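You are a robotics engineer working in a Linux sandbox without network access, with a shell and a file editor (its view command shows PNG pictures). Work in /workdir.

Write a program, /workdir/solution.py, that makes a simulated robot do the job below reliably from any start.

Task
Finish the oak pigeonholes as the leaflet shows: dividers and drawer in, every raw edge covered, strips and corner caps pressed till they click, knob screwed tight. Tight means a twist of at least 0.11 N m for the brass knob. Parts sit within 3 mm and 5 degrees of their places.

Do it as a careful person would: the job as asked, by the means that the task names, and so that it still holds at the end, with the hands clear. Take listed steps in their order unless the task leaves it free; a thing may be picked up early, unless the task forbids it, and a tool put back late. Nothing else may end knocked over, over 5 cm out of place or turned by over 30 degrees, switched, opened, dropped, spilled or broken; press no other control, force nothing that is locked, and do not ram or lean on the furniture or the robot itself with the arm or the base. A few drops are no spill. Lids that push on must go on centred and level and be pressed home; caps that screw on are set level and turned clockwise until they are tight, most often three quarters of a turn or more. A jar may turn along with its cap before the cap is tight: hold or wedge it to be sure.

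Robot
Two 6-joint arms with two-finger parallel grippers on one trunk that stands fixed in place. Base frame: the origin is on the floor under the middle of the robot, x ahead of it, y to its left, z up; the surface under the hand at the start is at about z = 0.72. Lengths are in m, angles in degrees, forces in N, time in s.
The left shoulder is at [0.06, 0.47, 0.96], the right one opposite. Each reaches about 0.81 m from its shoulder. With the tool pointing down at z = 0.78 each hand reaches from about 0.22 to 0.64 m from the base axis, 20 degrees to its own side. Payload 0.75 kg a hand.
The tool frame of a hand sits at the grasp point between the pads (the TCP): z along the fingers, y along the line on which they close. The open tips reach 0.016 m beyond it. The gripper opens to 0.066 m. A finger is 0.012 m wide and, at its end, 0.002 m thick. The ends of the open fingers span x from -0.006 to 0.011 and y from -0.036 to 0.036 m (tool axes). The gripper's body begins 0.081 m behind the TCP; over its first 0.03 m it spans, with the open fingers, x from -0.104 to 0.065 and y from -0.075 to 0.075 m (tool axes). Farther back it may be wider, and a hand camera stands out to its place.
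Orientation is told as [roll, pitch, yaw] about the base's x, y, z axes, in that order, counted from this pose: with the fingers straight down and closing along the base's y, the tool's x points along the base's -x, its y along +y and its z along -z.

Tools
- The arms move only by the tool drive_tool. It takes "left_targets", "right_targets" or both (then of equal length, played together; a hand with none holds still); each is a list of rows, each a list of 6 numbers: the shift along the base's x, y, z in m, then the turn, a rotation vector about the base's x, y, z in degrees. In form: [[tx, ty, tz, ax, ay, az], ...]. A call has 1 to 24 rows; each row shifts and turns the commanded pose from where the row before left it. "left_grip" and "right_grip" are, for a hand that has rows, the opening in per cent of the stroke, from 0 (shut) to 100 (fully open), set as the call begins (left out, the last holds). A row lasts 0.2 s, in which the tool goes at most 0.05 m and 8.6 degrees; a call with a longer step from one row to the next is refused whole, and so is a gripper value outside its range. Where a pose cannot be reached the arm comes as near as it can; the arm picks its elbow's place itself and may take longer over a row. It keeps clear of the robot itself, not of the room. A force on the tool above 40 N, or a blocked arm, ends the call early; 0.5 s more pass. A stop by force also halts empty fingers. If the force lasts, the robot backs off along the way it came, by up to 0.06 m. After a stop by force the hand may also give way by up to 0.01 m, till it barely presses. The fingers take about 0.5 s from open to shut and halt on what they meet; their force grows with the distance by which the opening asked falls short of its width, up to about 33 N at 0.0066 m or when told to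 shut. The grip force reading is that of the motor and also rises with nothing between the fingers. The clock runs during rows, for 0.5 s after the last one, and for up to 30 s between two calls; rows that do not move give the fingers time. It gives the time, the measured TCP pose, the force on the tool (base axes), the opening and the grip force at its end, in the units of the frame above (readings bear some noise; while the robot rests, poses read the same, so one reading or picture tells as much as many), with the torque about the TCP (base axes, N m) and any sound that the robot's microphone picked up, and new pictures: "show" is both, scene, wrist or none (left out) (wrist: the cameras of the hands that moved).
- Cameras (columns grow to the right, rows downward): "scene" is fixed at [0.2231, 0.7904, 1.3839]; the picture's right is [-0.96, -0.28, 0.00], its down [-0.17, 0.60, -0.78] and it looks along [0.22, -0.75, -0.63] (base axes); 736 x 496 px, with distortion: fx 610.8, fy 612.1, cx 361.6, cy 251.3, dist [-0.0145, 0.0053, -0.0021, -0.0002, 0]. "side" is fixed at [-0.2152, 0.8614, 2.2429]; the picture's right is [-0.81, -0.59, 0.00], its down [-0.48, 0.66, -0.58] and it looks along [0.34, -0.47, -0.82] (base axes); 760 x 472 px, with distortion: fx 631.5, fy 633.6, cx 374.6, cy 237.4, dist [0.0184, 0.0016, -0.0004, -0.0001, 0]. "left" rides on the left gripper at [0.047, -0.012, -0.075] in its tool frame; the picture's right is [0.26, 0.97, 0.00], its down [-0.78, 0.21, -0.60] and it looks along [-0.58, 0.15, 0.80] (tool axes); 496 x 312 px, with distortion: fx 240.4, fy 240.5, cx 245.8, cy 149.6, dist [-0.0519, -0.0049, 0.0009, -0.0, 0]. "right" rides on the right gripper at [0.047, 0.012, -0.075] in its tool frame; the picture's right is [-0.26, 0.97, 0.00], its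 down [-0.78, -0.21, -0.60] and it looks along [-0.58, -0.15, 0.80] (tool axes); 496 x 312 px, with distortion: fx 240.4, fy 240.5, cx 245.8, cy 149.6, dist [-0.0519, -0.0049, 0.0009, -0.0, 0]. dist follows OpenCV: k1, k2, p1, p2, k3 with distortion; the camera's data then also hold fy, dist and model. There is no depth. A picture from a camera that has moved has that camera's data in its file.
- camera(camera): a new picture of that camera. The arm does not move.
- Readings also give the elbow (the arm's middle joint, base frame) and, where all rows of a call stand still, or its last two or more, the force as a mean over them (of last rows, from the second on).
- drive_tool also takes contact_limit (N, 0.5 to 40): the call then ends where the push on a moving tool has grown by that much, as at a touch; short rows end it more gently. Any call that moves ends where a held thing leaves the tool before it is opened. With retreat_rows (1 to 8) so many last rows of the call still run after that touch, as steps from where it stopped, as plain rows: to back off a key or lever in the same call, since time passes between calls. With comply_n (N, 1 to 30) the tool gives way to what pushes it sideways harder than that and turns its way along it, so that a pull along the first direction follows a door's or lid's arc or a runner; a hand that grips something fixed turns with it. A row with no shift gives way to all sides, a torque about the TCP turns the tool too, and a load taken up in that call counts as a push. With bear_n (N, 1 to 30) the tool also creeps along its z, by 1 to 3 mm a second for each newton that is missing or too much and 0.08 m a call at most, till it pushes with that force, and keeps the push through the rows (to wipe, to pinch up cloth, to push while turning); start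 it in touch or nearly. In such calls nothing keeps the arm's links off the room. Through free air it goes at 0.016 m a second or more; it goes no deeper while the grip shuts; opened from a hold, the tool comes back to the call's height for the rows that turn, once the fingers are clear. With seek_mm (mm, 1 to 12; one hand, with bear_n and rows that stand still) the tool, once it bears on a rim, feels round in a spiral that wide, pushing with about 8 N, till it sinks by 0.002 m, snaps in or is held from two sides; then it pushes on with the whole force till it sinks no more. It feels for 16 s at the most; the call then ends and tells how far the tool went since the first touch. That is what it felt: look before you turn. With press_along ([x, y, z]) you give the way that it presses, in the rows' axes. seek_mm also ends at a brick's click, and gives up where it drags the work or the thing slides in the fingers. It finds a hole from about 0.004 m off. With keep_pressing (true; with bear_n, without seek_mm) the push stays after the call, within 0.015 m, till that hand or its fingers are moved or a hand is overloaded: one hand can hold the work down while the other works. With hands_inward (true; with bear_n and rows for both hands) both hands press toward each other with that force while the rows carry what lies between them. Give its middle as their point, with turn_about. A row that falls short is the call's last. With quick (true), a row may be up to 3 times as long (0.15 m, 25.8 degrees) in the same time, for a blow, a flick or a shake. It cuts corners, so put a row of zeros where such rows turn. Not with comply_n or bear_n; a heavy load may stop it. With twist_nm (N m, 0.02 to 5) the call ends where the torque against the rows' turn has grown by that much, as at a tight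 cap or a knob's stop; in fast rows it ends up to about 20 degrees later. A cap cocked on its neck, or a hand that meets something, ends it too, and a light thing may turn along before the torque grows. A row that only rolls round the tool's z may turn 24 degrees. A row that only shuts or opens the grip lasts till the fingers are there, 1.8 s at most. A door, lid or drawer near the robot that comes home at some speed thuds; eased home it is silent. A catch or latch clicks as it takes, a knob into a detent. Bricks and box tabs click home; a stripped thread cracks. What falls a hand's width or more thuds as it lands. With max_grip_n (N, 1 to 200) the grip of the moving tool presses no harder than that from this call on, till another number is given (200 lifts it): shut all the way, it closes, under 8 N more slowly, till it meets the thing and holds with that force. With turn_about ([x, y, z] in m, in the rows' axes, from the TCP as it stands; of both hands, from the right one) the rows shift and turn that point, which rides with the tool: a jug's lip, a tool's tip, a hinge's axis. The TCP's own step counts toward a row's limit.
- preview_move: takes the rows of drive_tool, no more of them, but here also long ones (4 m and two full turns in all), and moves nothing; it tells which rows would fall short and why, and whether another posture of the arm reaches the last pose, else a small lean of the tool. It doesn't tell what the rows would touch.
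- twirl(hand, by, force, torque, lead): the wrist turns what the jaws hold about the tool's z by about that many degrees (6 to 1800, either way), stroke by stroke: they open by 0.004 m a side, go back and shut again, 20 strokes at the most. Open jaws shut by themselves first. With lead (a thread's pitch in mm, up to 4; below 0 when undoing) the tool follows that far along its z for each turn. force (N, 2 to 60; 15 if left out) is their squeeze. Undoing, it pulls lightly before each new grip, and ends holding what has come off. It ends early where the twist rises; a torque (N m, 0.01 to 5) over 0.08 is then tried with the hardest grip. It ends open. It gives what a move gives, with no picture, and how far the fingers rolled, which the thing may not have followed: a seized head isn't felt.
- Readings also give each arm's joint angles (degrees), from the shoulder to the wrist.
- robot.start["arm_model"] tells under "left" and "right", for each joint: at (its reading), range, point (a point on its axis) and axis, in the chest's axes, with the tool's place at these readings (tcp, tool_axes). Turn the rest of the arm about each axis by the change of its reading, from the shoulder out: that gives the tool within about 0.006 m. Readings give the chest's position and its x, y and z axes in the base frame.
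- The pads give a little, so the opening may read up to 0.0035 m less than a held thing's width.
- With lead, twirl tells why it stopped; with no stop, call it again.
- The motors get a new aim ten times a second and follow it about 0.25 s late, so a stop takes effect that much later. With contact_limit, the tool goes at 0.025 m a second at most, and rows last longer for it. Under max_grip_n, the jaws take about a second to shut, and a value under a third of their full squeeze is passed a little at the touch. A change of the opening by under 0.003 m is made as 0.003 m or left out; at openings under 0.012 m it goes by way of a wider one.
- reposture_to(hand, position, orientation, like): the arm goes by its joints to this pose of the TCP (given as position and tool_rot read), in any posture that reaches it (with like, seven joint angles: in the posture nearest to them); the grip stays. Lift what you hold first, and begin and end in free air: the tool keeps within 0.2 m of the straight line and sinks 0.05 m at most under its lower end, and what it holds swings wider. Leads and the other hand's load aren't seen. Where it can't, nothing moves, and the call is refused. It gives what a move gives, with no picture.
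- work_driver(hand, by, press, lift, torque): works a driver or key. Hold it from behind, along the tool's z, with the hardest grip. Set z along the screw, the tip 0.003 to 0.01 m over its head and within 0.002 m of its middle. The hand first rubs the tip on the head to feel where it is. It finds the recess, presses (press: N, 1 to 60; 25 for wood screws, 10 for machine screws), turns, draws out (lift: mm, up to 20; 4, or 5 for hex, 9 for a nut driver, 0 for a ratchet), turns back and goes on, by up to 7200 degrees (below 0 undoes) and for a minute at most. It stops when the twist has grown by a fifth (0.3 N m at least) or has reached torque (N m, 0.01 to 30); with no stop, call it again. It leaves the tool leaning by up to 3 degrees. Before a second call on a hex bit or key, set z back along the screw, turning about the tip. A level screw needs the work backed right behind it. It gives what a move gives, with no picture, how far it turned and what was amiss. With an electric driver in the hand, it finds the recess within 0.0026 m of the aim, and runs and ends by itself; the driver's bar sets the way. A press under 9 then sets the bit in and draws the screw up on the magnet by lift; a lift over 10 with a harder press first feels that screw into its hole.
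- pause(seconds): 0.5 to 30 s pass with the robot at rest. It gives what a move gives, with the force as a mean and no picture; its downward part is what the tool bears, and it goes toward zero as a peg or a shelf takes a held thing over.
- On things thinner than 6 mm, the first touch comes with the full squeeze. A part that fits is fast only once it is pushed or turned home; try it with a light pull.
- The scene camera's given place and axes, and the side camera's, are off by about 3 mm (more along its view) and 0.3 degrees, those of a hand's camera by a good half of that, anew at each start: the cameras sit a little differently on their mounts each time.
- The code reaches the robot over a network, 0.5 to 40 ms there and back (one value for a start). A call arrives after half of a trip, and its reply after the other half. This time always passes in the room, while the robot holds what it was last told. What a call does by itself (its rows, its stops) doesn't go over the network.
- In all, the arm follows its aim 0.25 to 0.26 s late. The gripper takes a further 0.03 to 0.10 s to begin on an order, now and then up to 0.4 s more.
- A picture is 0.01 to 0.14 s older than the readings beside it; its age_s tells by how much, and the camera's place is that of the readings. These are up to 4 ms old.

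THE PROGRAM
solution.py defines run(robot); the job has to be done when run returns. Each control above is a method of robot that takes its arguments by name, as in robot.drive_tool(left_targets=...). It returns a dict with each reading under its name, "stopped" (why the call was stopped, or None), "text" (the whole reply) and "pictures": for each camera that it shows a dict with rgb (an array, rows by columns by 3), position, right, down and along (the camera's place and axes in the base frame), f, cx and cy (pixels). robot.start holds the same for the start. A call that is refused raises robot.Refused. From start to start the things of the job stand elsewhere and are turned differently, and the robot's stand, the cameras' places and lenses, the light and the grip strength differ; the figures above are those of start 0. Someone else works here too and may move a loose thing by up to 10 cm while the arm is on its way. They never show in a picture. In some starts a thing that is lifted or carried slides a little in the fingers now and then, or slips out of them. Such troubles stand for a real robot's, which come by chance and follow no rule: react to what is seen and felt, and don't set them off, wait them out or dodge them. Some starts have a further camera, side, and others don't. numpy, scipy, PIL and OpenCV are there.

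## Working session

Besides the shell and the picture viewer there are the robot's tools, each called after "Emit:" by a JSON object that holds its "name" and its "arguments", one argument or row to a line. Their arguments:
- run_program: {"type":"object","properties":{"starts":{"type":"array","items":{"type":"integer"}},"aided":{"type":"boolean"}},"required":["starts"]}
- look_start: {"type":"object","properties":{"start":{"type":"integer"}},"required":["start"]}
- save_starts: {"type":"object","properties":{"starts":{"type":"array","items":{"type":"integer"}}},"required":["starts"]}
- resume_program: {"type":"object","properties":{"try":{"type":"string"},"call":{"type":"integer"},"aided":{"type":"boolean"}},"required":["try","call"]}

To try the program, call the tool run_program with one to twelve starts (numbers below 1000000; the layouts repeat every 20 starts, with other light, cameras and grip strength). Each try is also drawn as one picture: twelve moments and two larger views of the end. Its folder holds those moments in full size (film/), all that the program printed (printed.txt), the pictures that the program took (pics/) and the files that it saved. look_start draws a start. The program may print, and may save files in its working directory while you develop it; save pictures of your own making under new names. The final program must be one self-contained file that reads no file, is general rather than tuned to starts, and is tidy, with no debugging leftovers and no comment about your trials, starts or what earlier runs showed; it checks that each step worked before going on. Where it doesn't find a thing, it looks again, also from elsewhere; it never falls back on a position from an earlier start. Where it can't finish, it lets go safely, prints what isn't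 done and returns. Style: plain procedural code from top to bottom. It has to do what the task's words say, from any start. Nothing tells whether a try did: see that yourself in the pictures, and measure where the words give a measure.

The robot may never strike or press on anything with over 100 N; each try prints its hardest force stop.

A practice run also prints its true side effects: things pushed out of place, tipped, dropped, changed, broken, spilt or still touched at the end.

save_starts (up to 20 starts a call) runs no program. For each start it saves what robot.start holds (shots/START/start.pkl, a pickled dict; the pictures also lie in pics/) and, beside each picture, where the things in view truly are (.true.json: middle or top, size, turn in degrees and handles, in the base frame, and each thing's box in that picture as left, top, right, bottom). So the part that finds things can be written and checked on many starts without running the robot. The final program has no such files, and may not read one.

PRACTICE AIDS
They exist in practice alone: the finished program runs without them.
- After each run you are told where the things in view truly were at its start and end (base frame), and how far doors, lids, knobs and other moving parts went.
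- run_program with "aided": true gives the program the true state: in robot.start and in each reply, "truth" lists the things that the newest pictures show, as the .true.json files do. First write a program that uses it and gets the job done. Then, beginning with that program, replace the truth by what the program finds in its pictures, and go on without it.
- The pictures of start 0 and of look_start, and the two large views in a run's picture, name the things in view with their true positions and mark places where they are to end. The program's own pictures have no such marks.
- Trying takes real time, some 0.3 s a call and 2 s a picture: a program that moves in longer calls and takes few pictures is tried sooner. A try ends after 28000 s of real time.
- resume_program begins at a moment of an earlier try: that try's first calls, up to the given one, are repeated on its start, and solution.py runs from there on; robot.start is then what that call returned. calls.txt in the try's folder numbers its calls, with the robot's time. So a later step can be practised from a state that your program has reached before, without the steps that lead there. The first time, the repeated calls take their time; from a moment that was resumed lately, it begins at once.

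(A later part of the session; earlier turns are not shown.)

```bash
cd /workdir; cat src/a_head.py src/b_shapes.py
```

```text
"""Assembles the oak pigeonholes with two arms, guided by the hand cameras.

Lengths are in mm and poses are 4 x 4 matrices.  The kit frame lies on the
packing board under the middle of the carcass: x toward the carcass's TOP,
z up.  Each picture is matched against a drawing of the kit, which tells where
the camera and the part in the fingers really are.
"""
from itertools import product

import cv2
import numpy as np
from scipy import ndimage
from scipy.spatial.transform import Rotation


class Trouble(Exception):
    """A step did not work."""


# ---------------------------------------------------------------- poses

def pose(x=0.0, y=0.0, z=0.0, yaw=0.0, pitch=0.0, roll=0.0):
    T = np.eye(4)
    T[:3, :3] = Rotation.from_euler("ZYX", [yaw, pitch, roll], degrees=True).as_matrix()
    T[:3, 3] = x, y, z
    return T


def inv(T):
    out = np.eye(4)
    out[:3, :3] = T[:3, :3].T
    out[:3, 3] = -T[:3, :3].T @ T[:3, 3]
    return out


def apply(T, points):
    return np.asarray(points, float) @ T[:3, :3].T + T[:3, 3]


def from_step(v):
    """The pose of a shift (mm) and a rotation vector (degrees)."""
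    T = np.eye(4)
    T[:3, :3] = Rotation.from_rotvec(np.radians(v[3:6])).as_matrix()
    T[:3, 3] = v[:3]
    return T


def to_step(T):
    return np.r_[T[:3, 3], np.degrees(Rotation.from_matrix(T[:3, :3]).as_rotvec())]


def step_map(T):
    """Turns a small step in the frame T into the same step in T's parent frame."""
    R = T[:3, :3]
    A = np.zeros((6, 6))
    A[:3, :3] = A[3:, 3:] = R
    A[:3, 3:] = np.radians(np.cross(T[:3, 3], R.T).T)
    return A


def spread(*sigmas):
    return np.diag(np.square(np.array(sigmas, float)))



# ---------------------------------------------------------------- the drawing of the kit

TABLE_TOP = 720.0
RIM = 90.0
STRIP_HEAD = 8.0
SIDES = [(s, t) for s in (-1, 1) for t in (-1, 1)]


def carcass_shape():
    groove, slot, cuts = [RAW_SIDE, RAW_SIDE, WHITE], [SLOT] * 3, []
    for s, t in SIDES:
        cuts.append(((s * 94, t * 47.5 - 8.5, 6), (s * 97, t * 47.5 + 8.5, RIM), groove))
        cuts.append(((t * 32 - 6.5, s * 134.45, 6), (t * 32 + 6.5, s * 137.45, RIM), groove))
    for s in (-1, 1):
        cuts.append(((s * 102 - 2.5, -122.5, RIM - 9), (s * 102 + 2.5, 122.5, RIM), slot))
        cuts.append(((-82, s * 142.45 - 2.5, RIM - 9), (82, s * 142.45 + 2.5, RIM), slot))
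    hollow = ((-94, -134.45, 6), (94, 134.45, RIM), [OAK, OAK, WHITE])
    walls = [((s * x, s * y, 0), (s * 110, s * 150.45, RIM)) for s in (-1, 1) for x, y in ((94, -150), (-110, 134.45))]
    return make_shape([block((-110, -150.45, 0), (110, 150.45, RIM), [OAK, OAK, RAW], cuts + [hollow] + cuts[:8]),
                       block((25, -25, 6), (75, 25, 6.1), [LABEL] * 3)],
                      [drum((s * 102, t * 142.45, RIM), 3.4, 0, [HOLE] * 2) for s, t in SIDES], walls)


def divider_shape(length, thickness, slot, grooved):
    y = thickness / 2
    cuts = [((t * 32 - 6.5, s * y, -84), (t * 32 + 6.5, s * (y - 3), 0), [RAW_SIDE] * 3) for s, t in SIDES if grooved]
    cuts.append(((-slot / 2, -2.5, -9), (slot / 2, 2.5, 0), [SLOT] * 3))
    return make_shape([block((-length / 2, -y, -84), (length / 2, y, 0), [RAW_SIDE, OAK, RAW], cuts)])


def strip_shape(length, width):
    return make_shape([block((-length / 2, -width / 2, -STRIP_HEAD), (length / 2, width / 2, 0),
                             [STRIP_SIDE, STRIP_SIDE, STRIP], radius=1.0)])


def cap_shape():
    return make_shape([block((-8, -8, -10), (8, 8, 0), [BRASS_SIDE, BRASS_SIDE, BRASS], radius=1.7)])


def drawer_shape():
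    hollow = ((-34.5, -23, -88), (34.5, 27, -16), [INSIDE] * 3)
    return make_shape([block((-38.5, -27, -12), (38.5, 27, 0), [OAK, OAK, FRONT], radius=0.5),
                       block((-38.4, -26.9, -92), (38.4, 26.9, -12), [GREY] * 3, [hollow])],
                      [drum((0, 0, 0), 3.2, 0, [HOLE] * 2)])


def knob_shape():
    return make_shape([], [drum((0, 0, 0), 12, 10.5, [BRASS_SIDE, BRASS], 1.0),
                           drum((0, 0, -10.5), 5, 9, [BRASS_SIDE] * 2), drum((0, 0, -19.5), 8, 2, [BRASS_SIDE] * 2)])


def board_shape(parts):
    blocks = [block((-175, -430, -18), (175, 430, 0), [BOARD_SIDE, BOARD_SIDE, BOARD]),
              block((-180, -3000, -40), (3000, 3000, -18), [TABLE] * 3)]
    for s, t in SIDES:
        corner = (s * 122.8, t * 163.2, 0)
        blocks.append(block(corner, (s * 81.4, t * 151.9, 12), [RAW_SIDE, RAW_SIDE, BRACKET]))
        blocks.append(block(corner, (s * 111.5, t * 121.8, 12), [RAW_SIDE, RAW_SIDE, BRACKET]))
    for part in parts:
        if part["kind"] == "strip":
            (x, y, top), reach = part["nest"][:3, 3], np.array(part["size"]) / 2 - 3
            blocks.append(block(np.r_[(x, y) - reach, 0], np.r_[(x, y) + reach, top - STRIP_HEAD], [REST] * 3))
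    holes = [drum(part["nest"][:3, 3] * (1, 1, 0), 3.4, 0, [HOLE] * 2) for part in parts
             if part["kind"] in ("cap", "knob")]
    return make_shape(blocks, holes)


def kit_parts():
    """The parts in the leaflet's order.

    A part's origin is the middle of its top and its length lies along x.  Its
    foot (length, width, depth under the top) is what goes into the carcass,
    its nest is where it is packed and its home is where it belongs.
    """
    parts = {}

    def add(name, kind, size, foot, shape, nest, home):
        parts[name] = {"name": name, "kind": kind, "size": size, "foot": foot, "shape": shape, "nest": nest,
                       "home": home, **HANDLING[kind]}

    upright, short = divider_shape(192.8, 16, 164, True), divider_shape(83.7, 12, 55, False)
    for name, y, home in (("left upright", 390, 47.5), ("right upright", 340, -47.5)):
        add(name, "divider", (192.8, 16), (192.8, 16, 84), upright, pose(50, y, 72), pose(0, home, RIM))
    for name, nest, home in (("middle divider", (105, 290), (-32, 0)), ("right divider", (105, 240), (32, -94.95)),
                             ("left divider", (-5, 290), (32, 94.95))):
        add(name, "divider", (83.7, 12), (83.7, 12, 84), short, pose(*nest, 72), pose(*home, RIM, 90))
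    corners = {"far right": (1, -1), "near right": (-1, -1), "far left": (1, 1), "near left": (-1, 1)}
    for i, (corner, (s, t)) in enumerate(corners.items()):
        add(corner + " cap", "cap", (16, 16), (0, 6, 18), cap_shape(), pose(-115, 390 - 42 * i, 10),
            pose(s * 102, t * 142.45, RIM + 10))
    top = RIM + STRIP_HEAD
    for i, (wall, s) in enumerate({"far": 1, "near": -1}.items()):
        add(wall + " strip", "strip", (268, 16), (244, 4, 14), strip_shape(268, 16), pose(-5, -244 + 39 * i, 16),
            pose(s * 102, 0, top, 90))
    walls = {"left wall": 142.45, "left upright": 47.5, "right upright": -47.5, "right wall": -142.45}
    for i, (wall, y) in enumerate(walls.items()):
        add(wall + " strip", "strip", (187, 16), (163, 4, 14), strip_shape(187, 16), pose(-55, -283 - 39 * i, 16),
            pose(0, y, top))
    for i, divider in enumerate(["left divider", "middle divider", "right divider"]):
        add(divider + " strip", "strip", (78, 12), (54, 4, 14), strip_shape(78, 12), pose(110, -283 - 39 * i, 16),
            parts[divider]["home"] @ pose(z=STRIP_HEAD))
    add("drawer", "drawer", (77, 54), (76.8, 53.8, 92), drawer_shape(), pose(-10, 225, 92), pose(-66, 0, top, -90))
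    add("knob", "knob", (24, 24), (0, 5.5, 30.5), knob_shape(), pose(-115, 215, 21.5), pose(-66, 0, top + 21.5))
    return parts


def kit_bodies(parts):
    """The shapes of the kit as it is packed, with their poses."""
    bodies = {"board": (board_shape(parts.values()), pose()), "carcass": (carcass_shape(), pose())}
    bodies.update({name: (part["shape"], part["nest"]) for name, part in parts.items()})
    return bodies


# How each kind of part is handled.
#   depths, alongs, yaws: how far below its top, where along its length and which ways round it may be gripped
#   turns: which ways round it may sit
#   travel, loose: how deep its foot goes in, and how far of that it is simply lowered
#   dip, roll: how it is tilted as it enters (mm from end to end, degrees)
#   short: how far from the end and from the side of the hole its leading corner comes down
#   entry: that corner's way in; each stage is x, y (None: still short), z, the shares of dip and roll, and the push
MIDDLING = np.linspace(-0.24, 0.24, 9)
PANEL_ENTRY = [(None, None, -2.5, 1, 1, (0, 0, 0)), (1.2, None, -2.5, 1, 1, (0.4, 0, 0)),
               (1.2, None, -3, 0, 1, (0.4, 0, -0.5)), (0.8, 0.8, -3.5, 0, 1, (0, 0.6, -0.5)),
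               (0, 0.2, -5, 0, 0, (0, 0, -1.3))]
STRIP_ENTRY = [(None, None, -2, 1, 1, (0, 0, -1)), (2.5, 1.2, -3, 1, 1, (1, 0.6, -1)),
               (2, 1, -3.5, 0, 1, (1, 0.6, -2.5)), (1.2, 1, -5, 0, 0.4, (0.6, 0.6, -2.5)),
               (0.5, 0.3, -5.4, 0, 0, (0, 0, -2.5))]
CAP_ENTRY = [(None, None, -1.5, 1, 1, (0, 0, -1)), (None, 0.8, -2.5, 0, 1, (0, 0.6, -1.5)),
             (0, 0.2, -5, 0, 0, (0, 0, -1.3))]
KNOB_ENTRY = [(None, None, -1.2, 1, 1, (0, 0, -1)), (None, 0.8, -2.2, 0, 1, (0, 0.6, -1.5)),
              (0, 0.2, -2.5, 0, 0, (0, 0, -1.3))]
HANDLING = {
    "divider": {"depths": (36, 29, 22), "alongs": MIDDLING, "yaws": (0, 180), "turns": (0, 180), "travel": 84,
                "loose": 84, "dip": 7, "roll": 20, "short": (2.5, 3), "entry": PANEL_ENTRY},
    "cap": {"depths": (7.7,), "alongs": (0,), "yaws": (0, 90, 180, 270), "turns": (0, 90, 180, 270), "travel": 8,
            "loose": 7, "dip": 0, "roll": 20, "short": (0, 1.4), "entry": CAP_ENTRY},
    "strip": {"depths": (6.4,), "alongs": MIDDLING, "yaws": (0, 180), "turns": (0, 180), "travel": 6,
              "loose": 5.4, "dip": 8.5, "roll": 20, "short": (2.5, 1.5), "entry": STRIP_ENTRY},
    "drawer": {"depths": (8,), "alongs": (0,), "yaws": (0, 180), "turns": (0,), "travel": 92,
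               "loose": 82, "dip": 7, "roll": 6, "short": (3, 3), "entry": PANEL_ENTRY},
    "knob": {"depths": (9,), "alongs": (0,), "yaws": (0, 45, 315), "turns": (0, 45, 90, 270, 315), "travel": 9,
             "loose": 3, "dip": 0, "roll": 18, "short": (0, 1), "entry": KNOB_ENTRY},
}
CLICKING = ("cap", "strip")
```

```bash
cd /workdir; cat src/h_job.py
```

```text
# ---------------------------------------------------------------- getting about and looking

TRAVEL_HEIGHT = 135.0
PARKED = {"left": tool_at((-90, 330, 210), 0), "right": tool_at((-90, -330, 210), 0)}
CARCASS_PLAY = spread(0.6, 0.6, 0.1, 0.02, 0.02, 0.15)
IN_NEST = spread(0.4, 0.4, 0.15, 0.2, 0.2, 0.6)
ASTRAY = spread(3, 3, 0.3, 0.2, 0.2, 3)


def travel_pose(cell, arm, T):
    """The pose above T at which the hand and its load pass over everything, drawn in if that is far out."""
    lowest = apply(T, TIP)[2]
    if arm["held"]:
        lowest = min(lowest, apply(T @ arm["grasp"], (0, 0, -cell["parts"][arm["held"]]["foot"][2]))[2])
    T = raised(T, max(TRAVEL_HEIGHT - lowest, 0))
    way = to_shoulder(arm, T)
    return pose(*way[:2] * max(1 - 578 / np.linalg.norm(way), 0)) @ T


def way_to(cell, arm, target):
    """Poses up, across and down to the target on which the wrist neither straightens nor runs out of turn, or None."""
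    up, over = travel_pose(cell, arm, tool_pose(arm)), travel_pose(cell, arm, target)
    for higher, (gone, turned, spin) in product((0, 70), ((0.5, 0.5, 0), (0.8, 0, 0), (0.2, 1, 0), (0.5, 0.5, 180))):
        via = shifted(shifted(up, gap(over, up) * np.repeat((gone, turned), 3)), (0, 0, higher, 0, 0, spin))
        way = [up, via, over, target] if higher or spin or gone != turned else [up, over, target]
        try:
            joint_path(arm, way, 35, 7)
        except Trouble:
            continue
        return way
    return None


def travel(cell, arm, target, **options):
    """Takes the hand over everything to the target."""
    for _ in range(3):
        way = way_to(cell, arm, target)
        if way is None:
            break
        move(cell, arm, *way, **options)
        if np.linalg.norm(gap(target, tool_pose(arm))[:3]) < 12:
            return
    raise Trouble(f"the {arm['hand']} hand doesn't get to {np.round(target[:3, 3])}")


def call_up(cell, hand):
    """Gives one arm, with the other parked out of its way."""
    for other, arm in cell["arms"].items():
        if other != hand and np.linalg.norm(gap(PARKED[other], tool_pose(arm))[:3]) > 30:
            travel(cell, arm, PARKED[other])
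    cell["arms"][hand]["cov"][BASE, BASE] += CARCASS_PLAY
    return cell["arms"][hand]


def look(cell, arm, at_carcass=False):
    """Takes a picture and corrects the hand and its load by it; gives the view, or None if nothing fitted."""
    view = picture_from(cell, arm)
    known = [name for name in cell["bodies"] if name not in cell["loose"] and name != arm["held"]]
    good = at_carcass and locate_hand(cell, arm, view, ["carcass"] + cell["fitted"])
    good = good or locate_hand(cell, arm, view, known)
    if arm["held"]:
        locate_held(cell, arm, view)
    SNAP(cell)
    return view if good else None


def see_part(cell, arm, view, name, prior):
    """Corrects a part's pose from a hand's view: True if it is there, False if not, None if it is out of sight."""
    T, fitted, shown = fit_body(cell["bodies"], view, tool_pose(arm) @ arm["mount"], name, cell["bodies"][name][1], prior)
    NOTE("see", name, gap(T, cell["bodies"][name][1]), fitted, shown)
    if shown < 12:
        return None
    if fitted > 0.45 * shown:
        place_body(cell, name, T)
    return fitted > (0.45 if name in cell["loose"] else 0.25) * shown


def search_view(cell, view, camera, name):
    """Looks for a part that has been moved but still stands upright; tells whether it was found."""
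    shape, last = cell["bodies"][name]
    found, most = None, 20
    for T in likely_poses(view, camera, shape, pose(*last[:2, 3], cell["parts"][name]["foot"][2]), 130, 5):
        T, fitted, shown = fit_body(cell["bodies"], view, camera, name, T, ASTRAY)
        NOTE("search", name, to_step(T), fitted, shown)
        merit = fitted * (1.15 if T[:3, 0] @ last[:3, 0] > 0 else 1.0)
        if fitted > 0.55 * shown and merit > most:
            found, most = T, merit
    if found is not None:
        place_body(cell, name, found)
        cell["loose"].add(name)
    return found is not None


def search(cell, name):
    """Looks for a missing part from several sides."""
    x, y = cell["bodies"][name][1][:2, 3]
    arm = call_up(cell, "left" if y > 0 else "right")
    for dx, dy, yaw in ((-90, 0, 0), (-50, 60, -50), (-50, -60, 50), (-140, 0, 0), (-20, 0, 0)):
        spot = tool_at((max(x + dx, -150), y + dy, 220), yaw)
        if way_to(cell, arm, spot):
            travel(cell, arm, spot)
            view = look(cell, arm)
            if view and search_view(cell, view, tool_pose(arm) @ arm["mount"], name):
                return
    raise Trouble(f"the {name} is nowhere to be seen")


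# ---------------------------------------------------------------- taking a part

def still_there(cell, arm, name):
    """Looks whether the part, and the loose things about it, are where they were thought to be."""
    view = look(cell, arm)
    if not view:
        return None
    for other in [name] + sorted(cell["loose"] - {name}):
        if see_part(cell, arm, view, other, ASTRAY if other in cell["loose"] else IN_NEST) is False:
            search(cell, other)
            return False
    return True


def take(cell, arm, part, plan):
    """Picks the part up; tells whether that worked."""
    name, width = part["name"], part["size"][1]

    def above(height):
        return raised(cell["bodies"][name][1] @ inv(plan["grasp"]), height)

    travel(cell, arm, above(max(plan["depth"] + 35, 115 - apply(above(0), TIP)[2])), grip=width + OPEN_TO_TAKE)
    for height, stride in ((plan["depth"] + 14, 15), (0, 7)):
        if still_there(cell, arm, name) is False:
            return False
        move(cell, arm, above(height), stride=stride)
    look(cell, arm)
    if np.linalg.norm(gap(above(0), tool_pose(arm))[:3]) > 1.0:
        move(cell, arm, above(0))
    set_grip(cell, arm, 0)
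    NOTE("grip", name, arm["width"], gap(tool_pose(arm), above(0)))
    if abs(arm["width"] - width + 1.2) > 2.5:
        set_grip(cell, arm, width + OPEN_TO_TAKE)
        move(cell, arm, above(plan["depth"] + 20), stride=10)
        return False
    # The closing fingers centre the part and turn it square to their faces.
    off = to_step(pose(*-TIP) @ inv(tool_pose(arm)) @ cell["bodies"][name][1] @ inv(plan["grasp"]) @ pose(*TIP))
    arm["grasp"] = arm["grasped"] = pose(*TIP) @ from_step(off * (1, 0, 1, 0, 1, 0)) @ pose(*-TIP) @ plan["grasp"]
    arm["held"], arm["play"] = name, spread(0.5, 0.3, 0.4, 1.2, 1.0, 0.8)
    cell["loose"].discard(name)
    move(cell, arm, raised(tool_pose(arm), 20), stride=5)
    return True


# ---------------------------------------------------------------- putting a part in

def entry_tool(arm, part, plan, *where):
    return entry_pose(part, plan, *where) @ inv(arm["grasp"])


def guide(cell, arm, part, plan, where, force, **options):
    """Leads the held part toward an entry pose while its foot pushes with a force (toward the corner, and up)."""
    force = (plan["seat"] @ pose(yaw=plan["yaw"]))[:3, :3] @ np.multiply(force, (*plan["lead"], 1))
    foot = apply(arm["grasp"], (apply(inv(arm["grasp"]), TIP)[0], 0, -part["foot"][2]))
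    bear(cell, arm, (entry_tool(arm, part, plan, *where), force), point=foot, **options)
    NOTE("guide", np.array(where, float), to_step(inv(entry_pose(part, plan, 0, 0, 0)) @ cell["bodies"][part["name"]][1]), cell["reply"][arm["hand"] + "_force"])


def depth_in(cell, part, plan):
    """How deep the higher end of the held part's foot is in its hole."""
    length, _, depth = part["foot"]
    ends = apply(cell["bodies"][part["name"]][1], [(s * length / 2, 0, -depth) for s in (-1, 1)])
    return plan["seat"][2, 3] - depth + part["travel"] - ends[:, 2].max()


def off_middle(cell, part, plan):
    """How far the held part's foot lies off the middle of its hole, toward the leading corner."""
    foot = apply(cell["bodies"][part["name"]][1], (0, 0, -part["foot"][2]))
    return apply(inv(plan["seat"] @ pose(yaw=plan["yaw"])), foot)[:2] * plan["lead"]


def enter(cell, arm, part, plan, shift):
    """Sets a corner of the tilted foot into the hole, slides it into the hole's corner and stands the part up."""
    short = shift - np.array(part["short"])
    move(cell, arm, entry_tool(arm, part, plan, *short, 20, 1, 1), stride=12)
    look(cell, arm, True)
    move(cell, arm, entry_tool(arm, part, plan, *short, 6 + 4 * (part["kind"] == "strip"), 1, 1), stride=5)
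    for x, y, z, dip, roll, force in part["entry"]:
        where = short[0] if x is None else x, short[1] if y is None else y, z, dip, roll
        guide(cell, arm, part, plan, where, force, stride=1.5, turn=1.2)
    depth = -part["entry"][-1][2]
    NOTE("level", part["name"], depth_in(cell, part, plan), "of", depth)
    if depth_in(cell, part, plan) < (0.4 if part["loose"] < 20 else 0.7) * depth:
        return False
    depth = min(part["loose"], 12)
    lower(cell, arm, part, plan, depth, 3)
    look(cell, arm, True)
    NOTE("entered", part["name"], depth_in(cell, part, plan), "of", depth)
    return depth_in(cell, part, plan) > 0.6 * depth


def lower(cell, arm, part, plan, goal, tries):
    """Lets the part down the middle of its hole to a depth; where it catches, it is eased up and aside."""
    detours = np.array([(0, 0), (-0.8, -0.3), (0.8, 0.6), (-1.6, 0.8), (0, -1.2), (1.6, 0), (-2.4, -0.8), (0.6, 1.6)])
    aside, caught = np.zeros(2), 0
    while caught < tries and depth_in(cell, part, plan) < goal - 1.5:
        depth = depth_in(cell, part, plan)
        aim = min(depth + (7 if depth < 24 or caught else 25), goal + 0.5)
        aside = detours[caught % len(detours)] - 0.5 * np.clip(off_middle(cell, part, plan) - aside, -2, 2)
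        if caught and depth > 8:
            guide(cell, arm, part, plan, (*aside, 4 - depth), (0, 0, 0))
        guide(cell, arm, part, plan, (*aside, -aim), (0, 0, -1 - 0.3 * caught), stride=5)
        caught = caught + 1 if depth_in(cell, part, plan) < depth + 0.45 * (aim - depth) else 0
    return caught < tries


def press_held(cell, arm, part, plan):
    """Presses the held part harder and harder until it clicks; tells whether it is well down in its hole."""
    for force in (8, 12, 16):
        if "snap" not in cell["heard"]:
            guide(cell, arm, part, plan, (0, 0, -part["travel"]), (0, 0, -force))
    down = "snap" in cell["heard"] or depth_in(cell, part, plan) > part["travel"] - 2.5
    guide(cell, arm, part, plan, (0, 0, -part["travel"]), (0, 0, 0))
    return down


def pressing_pose(arm, point):
    """The tool's pose with the edge of its fingertips on a point, leaning no more than the arm's reach demands."""
    way = -to_shoulder(arm, tool_at(point, 0))
    for lean in range(10, 50, 5):
        T = pose(*point, np.degrees(np.arctan2(way[1], way[0])), -lean) @ DOWN @ pose(*-TIP_EDGE)
        if np.linalg.norm(to_shoulder(arm, T)) < EASY_REACH:
            break
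    return T


def press_home(cell, arm, part, seat):
    """Presses on the part's top with the shut fingers; tells whether it clicked or, if it has no catch, is down."""
    clicks = part["kind"] != "drawer"
    for along in {"strip": (0, 0.3, -0.3), "cap": (0,), "drawer": (0.15, -0.15)}[part["kind"]]:
        spot = pressing_pose(arm, apply(seat, (along * part["size"][0], 0, 0)))
        travel(cell, arm, raised(spot, 22), grip=0)
        look(cell, arm, True)
        move(cell, arm, raised(spot, 3), stride=6)
        for force in (10, 15, 21) if clicks else (3, 7, 12):
            bear(cell, arm, (spot, (0, 0, -force)), point=TIP_EDGE)
            NOTE("press", force, gap(tool_pose(arm), spot), cell["reply"][arm["hand"] + "_force"])
            home = "snap" in cell["heard"] if clicks else gap(tool_pose(arm), spot)[2] < 1.8
            if home:
                break
        bear(cell, arm, (raised(spot, 2), (0, 0, 0)), (raised(spot, 18), (0, 0, 0)), point=TIP_EDGE, stride=6)
        if home:
            return True
    return False


def leave(cell, arm, part, plan):
    """Opens the fingers and lifts the hand off the part."""
    set_grip(cell, arm, part["size"][1] + OPEN_TO_LEAVE)
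    arm["held"] = None
    place_body(cell, part["name"], raised(plan["seat"], 0.6 * (part["kind"] in CLICKING)))
    move(cell, arm, raised(tool_pose(arm), plan["depth"] + 14), stride=10)


def stand_down(cell, arm, part, plan):
    """Stands the held part on the board."""
    travel(cell, arm, raised(plan["seat"], 100) @ inv(arm["grasp"]))
    for height, stride in ((25, 15), (5, 6)):
        look(cell, arm)
        move(cell, arm, raised(plan["seat"], height) @ inv(arm["grasp"]), stride=stride)
    bear(cell, arm, (raised(plan["seat"], -1) @ inv(arm["grasp"]), (0, 0, -1)))
    leave(cell, arm, part, plan)
    cell["loose"].add(part["name"])


def insert(cell, arm, part, plan):
    """Puts the held part into the plan's seat and leaves it there."""
    arm["cov"][BASE, BASE] += CARCASS_PLAY
    travel(cell, arm, travel_pose(cell, arm, entry_tool(arm, part, plan, 0, 0, 20, 1, 1)))
    look(cell, arm, True)
    for shift in ((0, 0), (-1.2, -0.6), (0.8, 0.8), (-1.5, 0.8), (1, -1.2), (-2.5, -1.5), (0, 0)):
        if enter(cell, arm, part, plan, shift):
            if part["loose"] > 20:
                if not lower(cell, arm, part, plan, part["loose"], 12) and depth_in(cell, part, plan) < part["loose"] - 5:
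                    raise Trouble(f"the {part['name']} sticks")
                guide(cell, arm, part, plan, (0, 0, -part["loose"]), (0, 0, 0))
            if part["kind"] not in CLICKING or not plan["final"] or press_held(cell, arm, part, plan):
                return leave(cell, arm, part, plan)
        guide(cell, arm, part, plan, (0, 0, 15), (0, 0, 0), stride=4)
    raise Trouble(f"the {part['name']} doesn't go in")


def fit_part(cell, part):
    """Takes a part home, by way of the other hand where one doesn't reach."""
    name = part["name"]
    for _ in range(8):
        plan = plan_carry(cell, part)
        NOTE("PLAN", name, plan["dev"], plan["final"])
        arm = call_up(cell, plan["hand"])
        if not take(cell, arm, part, plan):
            continue
        cell["heard"] = ""
        (stand_down if plan["place"] is STAND else insert)(cell, arm, part, plan)
        home = plan["final"] and part["kind"] in ("divider", "knob")
        if part["kind"] in CLICKING and "snap" in cell["heard"]:
            twin = next(other for other in cell["parts"].values() if other["home"] is plan["place"])
            twin["home"], part["home"], home = part["home"], twin["home"], True
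        if home or plan["final"] and press_home(cell, arm, part, plan["seat"]):
            place_body(cell, name, plan["seat"])
            cell["fitted"].append(name)
            return
        CHECK(cell, "staged " + name)
    raise Trouble(f"the {name} doesn't get home")


def tighten_knob(cell):
    """Turns the knob clockwise, stroke by stroke, until its twist rises."""
    knob = cell["parts"]["knob"]

    def tool(yaw, height=0.0):
        return pose(*knob["home"][:3, 3] + (0, 0, height - 8.5), yaw) @ DOWN @ pose(z=-TIP[2])

    arm = call_up(cell, min(cell["arms"], key=lambda hand: np.linalg.norm(to_shoulder(cell["arms"][hand], tool(0)))))
    ahead = np.degrees(np.arctan2(*-to_shoulder(arm, tool(0))[1::-1]))
    travel(cell, arm, tool(ahead, 35), grip=42)
    look(cell, arm, True)
    move(cell, arm, tool(ahead), stride=8)
    stops = 0
    for stroke in range(14):
        look(cell, arm, True)
        move(cell, arm, tool(ahead + 70), tool(ahead + 140), turn=8)
        set_grip(cell, arm, 0, max_grip_n=12)
        NOTE("knob gripped", arm["width"], gap(tool_pose(arm), tool(ahead + 140)), cell["reply"][arm["hand"] + "_grasp_force"], cell["reply"][arm["hand"] + "_ft_torque"])
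        for yaw in (ahead, ahead - 140):
            reply = bear(cell, arm, (tool(yaw), (0, 0, -2.5)), turn=7, twist_nm=0.16)
            NOTE("knob turned", arm["width"], gap(tool_pose(arm), tool(yaw)), reply[arm["hand"] + "_force"], reply[arm["hand"] + "_ft_torque"], reply["stopped"])
            if reply["stopped"]:
                stops += 1
                break
        set_grip(cell, arm, 42, max_grip_n=200)
        yaw = np.degrees(np.arctan2(*-tool_pose(arm)[1::-1, 0]))
        move(cell, arm, tool(yaw), tool(ahead), turn=8)
        if stops == 2:
            break
    move(cell, arm, tool(ahead, 35), stride=12)
    view = look(cell, arm, True)
    see_part(cell, arm, view, "knob", spread(0.6, 0.6, 3, 0.5, 0.5, 0.5))
    call_up(cell, "left")
    call_up(cell, "right")


# ---------------------------------------------------------------- the job

def find_start(cell):
    """Finds the kit with the fixed cameras, then each hand with its own."""
    pictures = {name: picture for name, picture in cell["reply"]["pictures"].items() if name not in cell["arms"]}
    for swing in (0, -30, 25, None):
        kits = (find_kit(cell["bodies"], picture) for picture in pictures.values())
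        kit = next((kit for kit in kits if kit is not None), None)
        if kit is not None:
            break
        if swing is None:
            raise Trouble("the kit is nowhere to be seen")
        for arm in cell["arms"].values():
            move(cell, arm, forward(arm["geometry"], np.array([swing, 0, 85, 0, 85, swing]))[0])
        pictures = {name: cell["robot"].camera(camera=name)["pictures"][name] for name in pictures}
    for arm in cell["arms"].values():
        arm["base"] = inv(kit)
        move(cell, arm, PARKED[arm["hand"]])
    for (hand, arm), side in zip(cell["arms"].items(), (1, -1)):
        seen = 0
        for x, y, yaw in ((-120, 200, -30), (-90, 330, 0), (-130, 260, -15), (-60, 280, -50), (-90, 330, 0)):
            move(cell, arm, tool_at((x, side * y, 200), side * yaw))
            seen += look(cell, arm) is not None
            if seen == 2:
                break
        else:
            raise Trouble(f"the {hand} hand's camera doesn't find the kit")


def run(robot):
    parts = kit_parts()
    cell = {"robot": robot, "reply": robot.start, "heard": "", "parts": parts, "bodies": kit_bodies(parts),
            "fitted": [], "loose": {"drawer"}, "arms": {hand: new_arm(robot.start, hand) for hand in PARKED}}
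    for hand, arm in cell["arms"].items():
        calibrate_mount(arm, robot.start["pictures"][hand])
    find_start(cell)
    for part in parts.values():
        fit_part(cell, part)
```

Emit:
{"name": "run_program", "arguments": {
  "starts": [20,21,22,23,24,25]
}}

```text
start 20: the program ran to its end; ended at 349 s after 231 calls; force stops 0; side effects: ph long1 is still touched; picture: runs/020_start20/film.png
truly, at the start (base frame, m): upright divider middle [0.503, 0.375, 0.768], turned -90.0 degrees; upright divider middle [0.503, 0.325, 0.768], turned -90.0 degrees; short divider middle [0.558, 0.275, 0.768], turned 0.0 degrees; short divider middle [0.448, 0.275, 0.768], turned 0.0 degrees; short divider middle [0.558, 0.225, 0.768], turned 0.0 degrees; little drawer middle [0.443, 0.21, 0.784], turned 0.0 degrees; corner cap middle [0.338, 0.375, 0.739], turned -90.0 degrees; corner cap middle [0.338, 0.333, 0.739], turned -90.0 degrees; corner cap middle [0.338, 0.291, 0.739], turned -90.0 degrees; corner cap middle [0.338, 0.249, 0.739], turned -90.0 degrees; long edge strip middle [0.448, -0.22, 0.747], turned 0.0 degrees; medium edge strip middle [0.398, -0.298, 0.747], turned -90.0 degrees; medium edge strip middle [0.398, -0.376, 0.747], turned -90.0 degrees; long edge strip middle [0.448, -0.259, 0.747], turned 0.0 degrees; medium edge strip middle [0.398, -0.337, 0.747], turned -90.0 degrees; medium edge strip middle [0.398, -0.415, 0.747], turned -90.0 degrees
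truly, at the end (base frame, m): upright divider middle [0.503, 0.375, 0.768], turned -90.0 degrees; upright divider middle [0.503, 0.325, 0.768], turned -90.0 degrees; short divider middle [0.558, 0.275, 0.768], turned 0.0 degrees; short divider middle [0.448, 0.275, 0.768], turned 0.0 degrees; short divider middle [0.558, 0.225, 0.768], turned 0.0 degrees; little drawer middle [0.443, 0.21, 0.784], turned 0.0 degrees; corner cap middle [0.554, -0.158, 0.829], turned 90.0 degrees; corner cap middle [0.338, 0.333, 0.739], turned -90.0 degrees; corner cap middle [0.555, 0.127, 0.829], turned -90.0 degrees; corner cap middle [0.338, 0.249, 0.739], turned -90.0 degrees; long edge strip middle [0.448, -0.22, 0.747], turned 0.0 degrees; medium edge strip middle [0.398, -0.298, 0.747], turned -90.0 degrees; medium edge strip middle [0.398, -0.376, 0.747], turned -90.0 degrees; long edge strip middle [0.554, -0.016, 0.852], turned 89.0 degrees; medium edge strip middle [0.398, -0.337, 0.747], turned -90.0 degrees; medium edge strip middle [0.398, -0.415, 0.747], turned -90.0 degrees

start 21: the program ran to its end; ended at 336 s after 218 calls; force stops 0; side effects: none; picture: runs/020_start21/film.png
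truly, at the start (base frame, m): upright divider middle [0.503, 0.375, 0.768], turned -90.0 degrees; upright divider middle [0.503, 0.325, 0.768], turned -90.0 degrees; short divider middle [0.558, 0.275, 0.768], turned 0.0 degrees; short divider middle [0.448, 0.275, 0.768], turned 0.0 degrees; short divider middle [0.558, 0.225, 0.768], turned 0.0 degrees; little drawer middle [0.443, 0.21, 0.784], turned 0.0 degrees; corner cap middle [0.338, 0.375, 0.739], turned -90.0 degrees; corner cap middle [0.338, 0.333, 0.739], turned -90.0 degrees; corner cap middle [0.338, 0.291, 0.739], turned -90.0 degrees; corner cap middle [0.338, 0.249, 0.739], turned -90.0 degrees; long edge strip middle [0.448, -0.22, 0.747], turned 0.0 degrees; medium edge strip middle [0.398, -0.298, 0.747], turned -90.0 degrees; medium edge strip middle [0.398, -0.376, 0.747], turned -90.0 degrees; long edge strip middle [0.448, -0.259, 0.747], turned 0.0 degrees; medium edge strip middle [0.398, -0.337, 0.747], turned -90.0 degrees; medium edge strip middle [0.398, -0.415, 0.747], turned -90.0 degrees
truly, at the end (base frame, m): upright divider middle [0.503, 0.375, 0.768], turned -90.0 degrees; upright divider middle [0.503, 0.325, 0.768], turned -90.0 degrees; short divider middle [0.558, 0.275, 0.768], turned 0.0 degrees; short divider middle [0.448, 0.275, 0.768], turned 0.0 degrees; short divider middle [0.558, 0.225, 0.768], turned 0.0 degrees; little drawer middle [0.443, 0.21, 0.784], turned 0.0 degrees; corner cap middle [0.554, -0.159, 0.829], turned 90.0 degrees; corner cap middle [0.338, 0.333, 0.739], turned -90.0 degrees; corner cap middle [0.555, 0.126, 0.829], turned 0.0 degrees; corner cap middle [0.338, 0.249, 0.739], turned -90.0 degrees; long edge strip middle [0.448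, -0.22, 0.747], turned 0.0 degrees; medium edge strip middle [0.398, -0.298, 0.747], turned -90.0 degrees; medium edge strip middle [0.398, -0.376, 0.747], turned -90.0 degrees; long edge strip middle [0.555, -0.016, 0.83], turned 90.0 degrees; medium edge strip middle [0.398, -0.337, 0.747], turned -90.0 degrees; medium edge strip middle [0.398, -0.415, 0.747], turned -90.0 degrees

start 22: the program ran to its end; ended at 294 s after 176 calls; force stops 0; side effects: ph long1 is still touched; picture: runs/020_start22/film.png
truly, at the start (base frame, m): upright divider middle [0.503, 0.375, 0.768], turned -90.0 degrees; upright divider middle [0.503, 0.325, 0.768], turned -90.0 degrees; short divider middle [0.558, 0.275, 0.768], turned 0.0 degrees; short divider middle [0.448, 0.275, 0.768], turned 0.0 degrees; short divider middle [0.558, 0.225, 0.768], turned 0.0 degrees; little drawer middle [0.443, 0.21, 0.784], turned 0.0 degrees; corner cap middle [0.338, 0.375, 0.739], turned -90.0 degrees; corner cap middle [0.338, 0.333, 0.739], turned -90.0 degrees; corner cap middle [0.338, 0.291, 0.739], turned -90.0 degrees; corner cap middle [0.338, 0.249, 0.739], turned -90.0 degrees; long edge strip middle [0.448, -0.22, 0.747], turned 0.0 degrees; medium edge strip middle [0.398, -0.298, 0.747], turned -90.0 degrees; medium edge strip middle [0.398, -0.376, 0.747], turned -90.0 degrees; long edge strip middle [0.448, -0.259, 0.747], turned 0.0 degrees; medium edge strip middle [0.398, -0.337, 0.747], turned -90.0 degrees; medium edge strip middle [0.398, -0.415, 0.747], turned -90.0 degrees
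truly, at the end (base frame, m): upright divider middle [0.503, 0.375, 0.768], turned -90.0 degrees; upright divider middle [0.503, 0.325, 0.768], turned -90.0 degrees; short divider middle [0.558, 0.275, 0.768], turned 0.0 degrees; short divider middle [0.448, 0.275, 0.768], turned 0.0 degrees; short divider middle [0.558, 0.225, 0.768], turned 0.0 degrees; little drawer middle [0.443, 0.21, 0.784], turned 0.0 degrees; corner cap middle [0.554, -0.158, 0.829], turned 90.0 degrees; corner cap middle [0.338, 0.333, 0.739], turned -90.0 degrees; corner cap middle [0.555, 0.127, 0.829], turned 0.0 degrees; corner cap middle [0.338, 0.249, 0.739], turned -90.0 degrees; long edge strip middle [0.448, -0.22, 0.747], turned 0.0 degrees; medium edge strip middle [0.398, -0.298, 0.747], turned -90.0 degrees; medium edge strip middle [0.398, -0.376, 0.747], turned -90.0 degrees; long edge strip middle [0.555, -0.015, 0.851], turned 90.0 degrees; medium edge strip middle [0.398, -0.337, 0.747], turned -90.0 degrees; medium edge strip middle [0.398, -0.415, 0.747], turned -90.0 degrees

start 23: the program ran to its end; ended at 347 s after 228 calls; force stops 0; side effects: none; picture: runs/020_start23/film.png
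truly, at the start (base frame, m): upright divider middle [0.503, 0.375, 0.768], turned -90.0 degrees; upright divider middle [0.503, 0.325, 0.768], turned -90.0 degrees; short divider middle [0.558, 0.275, 0.768], turned 0.0 degrees; short divider middle [0.448, 0.275, 0.768], turned 0.0 degrees; short divider middle [0.558, 0.225, 0.768], turned 0.0 degrees; little drawer middle [0.443, 0.21, 0.784], turned 0.0 degrees; corner cap middle [0.338, 0.375, 0.739], turned -90.0 degrees; corner cap middle [0.338, 0.333, 0.739], turned -90.0 degrees; corner cap middle [0.338, 0.291, 0.739], turned -90.0 degrees; corner cap middle [0.338, 0.249, 0.739], turned -90.0 degrees; long edge strip middle [0.448, -0.22, 0.747], turned 0.0 degrees; medium edge strip middle [0.398, -0.298, 0.747], turned -90.0 degrees; medium edge strip middle [0.398, -0.376, 0.747], turned -90.0 degrees; long edge strip middle [0.448, -0.259, 0.747], turned 0.0 degrees; medium edge strip middle [0.398, -0.337, 0.747], turned -90.0 degrees; medium edge strip middle [0.398, -0.415, 0.747], turned -90.0 degrees
truly, at the end (base frame, m): upright divider middle [0.503, 0.375, 0.768], turned -90.0 degrees; upright divider middle [0.503, 0.325, 0.768], turned -90.0 degrees; short divider middle [0.558, 0.275, 0.768], turned 0.0 degrees; short divider middle [0.448, 0.275, 0.768], turned 0.0 degrees; short divider middle [0.558, 0.225, 0.768], turned 0.0 degrees; little drawer middle [0.443, 0.21, 0.784], turned 0.0 degrees; corner cap middle [0.554, -0.159, 0.829], turned 90.0 degrees; corner cap middle [0.338, 0.333, 0.739], turned -90.0 degrees; corner cap middle [0.555, 0.126, 0.829], turned -90.0 degrees; corner cap middle [0.338, 0.249, 0.739], turned -90.0 degrees; long edge strip middle [0.448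, -0.22, 0.747], turned 0.0 degrees; medium edge strip middle [0.398, -0.298, 0.747], turned -90.0 degrees; medium edge strip middle [0.398, -0.376, 0.747], turned -90.0 degrees; long edge strip middle [0.555, -0.016, 0.83], turned 90.0 degrees; medium edge strip middle [0.398, -0.337, 0.747], turned -90.0 degrees; medium edge strip middle [0.398, -0.415, 0.747], turned -90.0 degrees

start 24: the program ran to its end; ended at 318 s after 204 calls; force stops 0; side effects: ph long1 is still touched; picture: runs/020_start24/film.png
truly, at the start (base frame, m): upright divider middle [0.503, 0.375, 0.768], turned -90.0 degrees; upright divider middle [0.503, 0.325, 0.768], turned -90.0 degrees; short divider middle [0.558, 0.275, 0.768], turned 0.0 degrees; short divider middle [0.448, 0.275, 0.768], turned 0.0 degrees; short divider middle [0.558, 0.225, 0.768], turned 0.0 degrees; little drawer middle [0.443, 0.21, 0.784], turned 0.0 degrees; corner cap middle [0.338, 0.375, 0.739], turned -90.0 degrees; corner cap middle [0.338, 0.333, 0.739], turned -90.0 degrees; corner cap middle [0.338, 0.291, 0.739], turned -90.0 degrees; corner cap middle [0.338, 0.249, 0.739], turned -90.0 degrees; long edge strip middle [0.448, -0.22, 0.747], turned 0.0 degrees; medium edge strip middle [0.398, -0.298, 0.747], turned -90.0 degrees; medium edge strip middle [0.398, -0.376, 0.747], turned -90.0 degrees; long edge strip middle [0.448, -0.259, 0.747], turned 0.0 degrees; medium edge strip middle [0.398, -0.337, 0.747], turned -90.0 degrees; medium edge strip middle [0.398, -0.415, 0.747], turned -90.0 degrees
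truly, at the end (base frame, m): upright divider middle [0.503, 0.375, 0.768], turned -90.0 degrees; upright divider middle [0.503, 0.325, 0.768], turned -90.0 degrees; short divider middle [0.558, 0.275, 0.768], turned 0.0 degrees; short divider middle [0.448, 0.275, 0.768], turned 0.0 degrees; short divider middle [0.558, 0.225, 0.768], turned 0.0 degrees; little drawer middle [0.443, 0.21, 0.784], turned 0.0 degrees; corner cap middle [0.554, -0.159, 0.829], turned 90.0 degrees; corner cap middle [0.338, 0.333, 0.739], turned -90.0 degrees; corner cap middle [0.555, 0.126, 0.829], turned -89.0 degrees; corner cap middle [0.338, 0.249, 0.739], turned -90.0 degrees; long edge strip middle [0.448, -0.22, 0.747], turned 0.0 degrees; medium edge strip middle [0.398, -0.298, 0.747], turned -90.0 degrees; medium edge strip middle [0.398, -0.376, 0.747], turned -90.0 degrees; long edge strip middle [0.554, -0.017, 0.851], turned 90.0 degrees; medium edge strip middle [0.398, -0.337, 0.747], turned -90.0 degrees; medium edge strip middle [0.398, -0.415, 0.747], turned -90.0 degrees

start 25: the program ran to its end; ended at 339 s after 219 calls; force stops 0; side effects: ph long1 is still touched; picture: runs/020_start25/film.png
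truly, at the start (base frame, m): upright divider middle [0.503, 0.375, 0.768], turned -90.0 degrees; upright divider middle [0.503, 0.325, 0.768], turned -90.0 degrees; short divider middle [0.558, 0.275, 0.768], turned 0.0 degrees; short divider middle [0.448, 0.275, 0.768], turned 0.0 degrees; short divider middle [0.558, 0.225, 0.768], turned 0.0 degrees; little drawer middle [0.443, 0.21, 0.784], turned 0.0 degrees; corner cap middle [0.338, 0.375, 0.739], turned -90.0 degrees; corner cap middle [0.338, 0.333, 0.739], turned -90.0 degrees; corner cap middle [0.338, 0.291, 0.739], turned -90.0 degrees; corner cap middle [0.338, 0.249, 0.739], turned -90.0 degrees; long edge strip middle [0.448, -0.22, 0.747], turned 0.0 degrees; medium edge strip middle [0.398, -0.298, 0.747], turned -90.0 degrees; medium edge strip middle [0.398, -0.376, 0.747], turned -90.0 degrees; long edge strip middle [0.448, -0.259, 0.747], turned 0.0 degrees; medium edge strip middle [0.398, -0.337, 0.747], turned -90.0 degrees; medium edge strip middle [0.398, -0.415, 0.747], turned -90.0 degrees
truly, at the end (base frame, m): upright divider middle [0.503, 0.375, 0.768], turned -90.0 degrees; upright divider middle [0.503, 0.325, 0.768], turned -90.0 degrees; short divider middle [0.558, 0.275, 0.768], turned 0.0 degrees; short divider middle [0.448, 0.275, 0.768], turned 0.0 degrees; short divider middle [0.558, 0.225, 0.768], turned 0.0 degrees; little drawer middle [0.443, 0.21, 0.784], turned 0.0 degrees; corner cap middle [0.554, -0.159, 0.829], turned 90.0 degrees; corner cap middle [0.338, 0.333, 0.739], turned -90.0 degrees; corner cap middle [0.555, 0.126, 0.829], turned 0.0 degrees; corner cap middle [0.338, 0.249, 0.739], turned -90.0 degrees; long edge strip middle [0.448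, -0.22, 0.747], turned 0.0 degrees; medium edge strip middle [0.398, -0.298, 0.747], turned -90.0 degrees; medium edge strip middle [0.398, -0.376, 0.747], turned -90.0 degrees; long edge strip middle [0.554, -0.018, 0.851], turned 90.0 degrees; medium edge strip middle [0.398, -0.337, 0.747], turned -90.0 degrees; medium edge strip middle [0.398, -0.415, 0.747], turned -90.0 degrees
```

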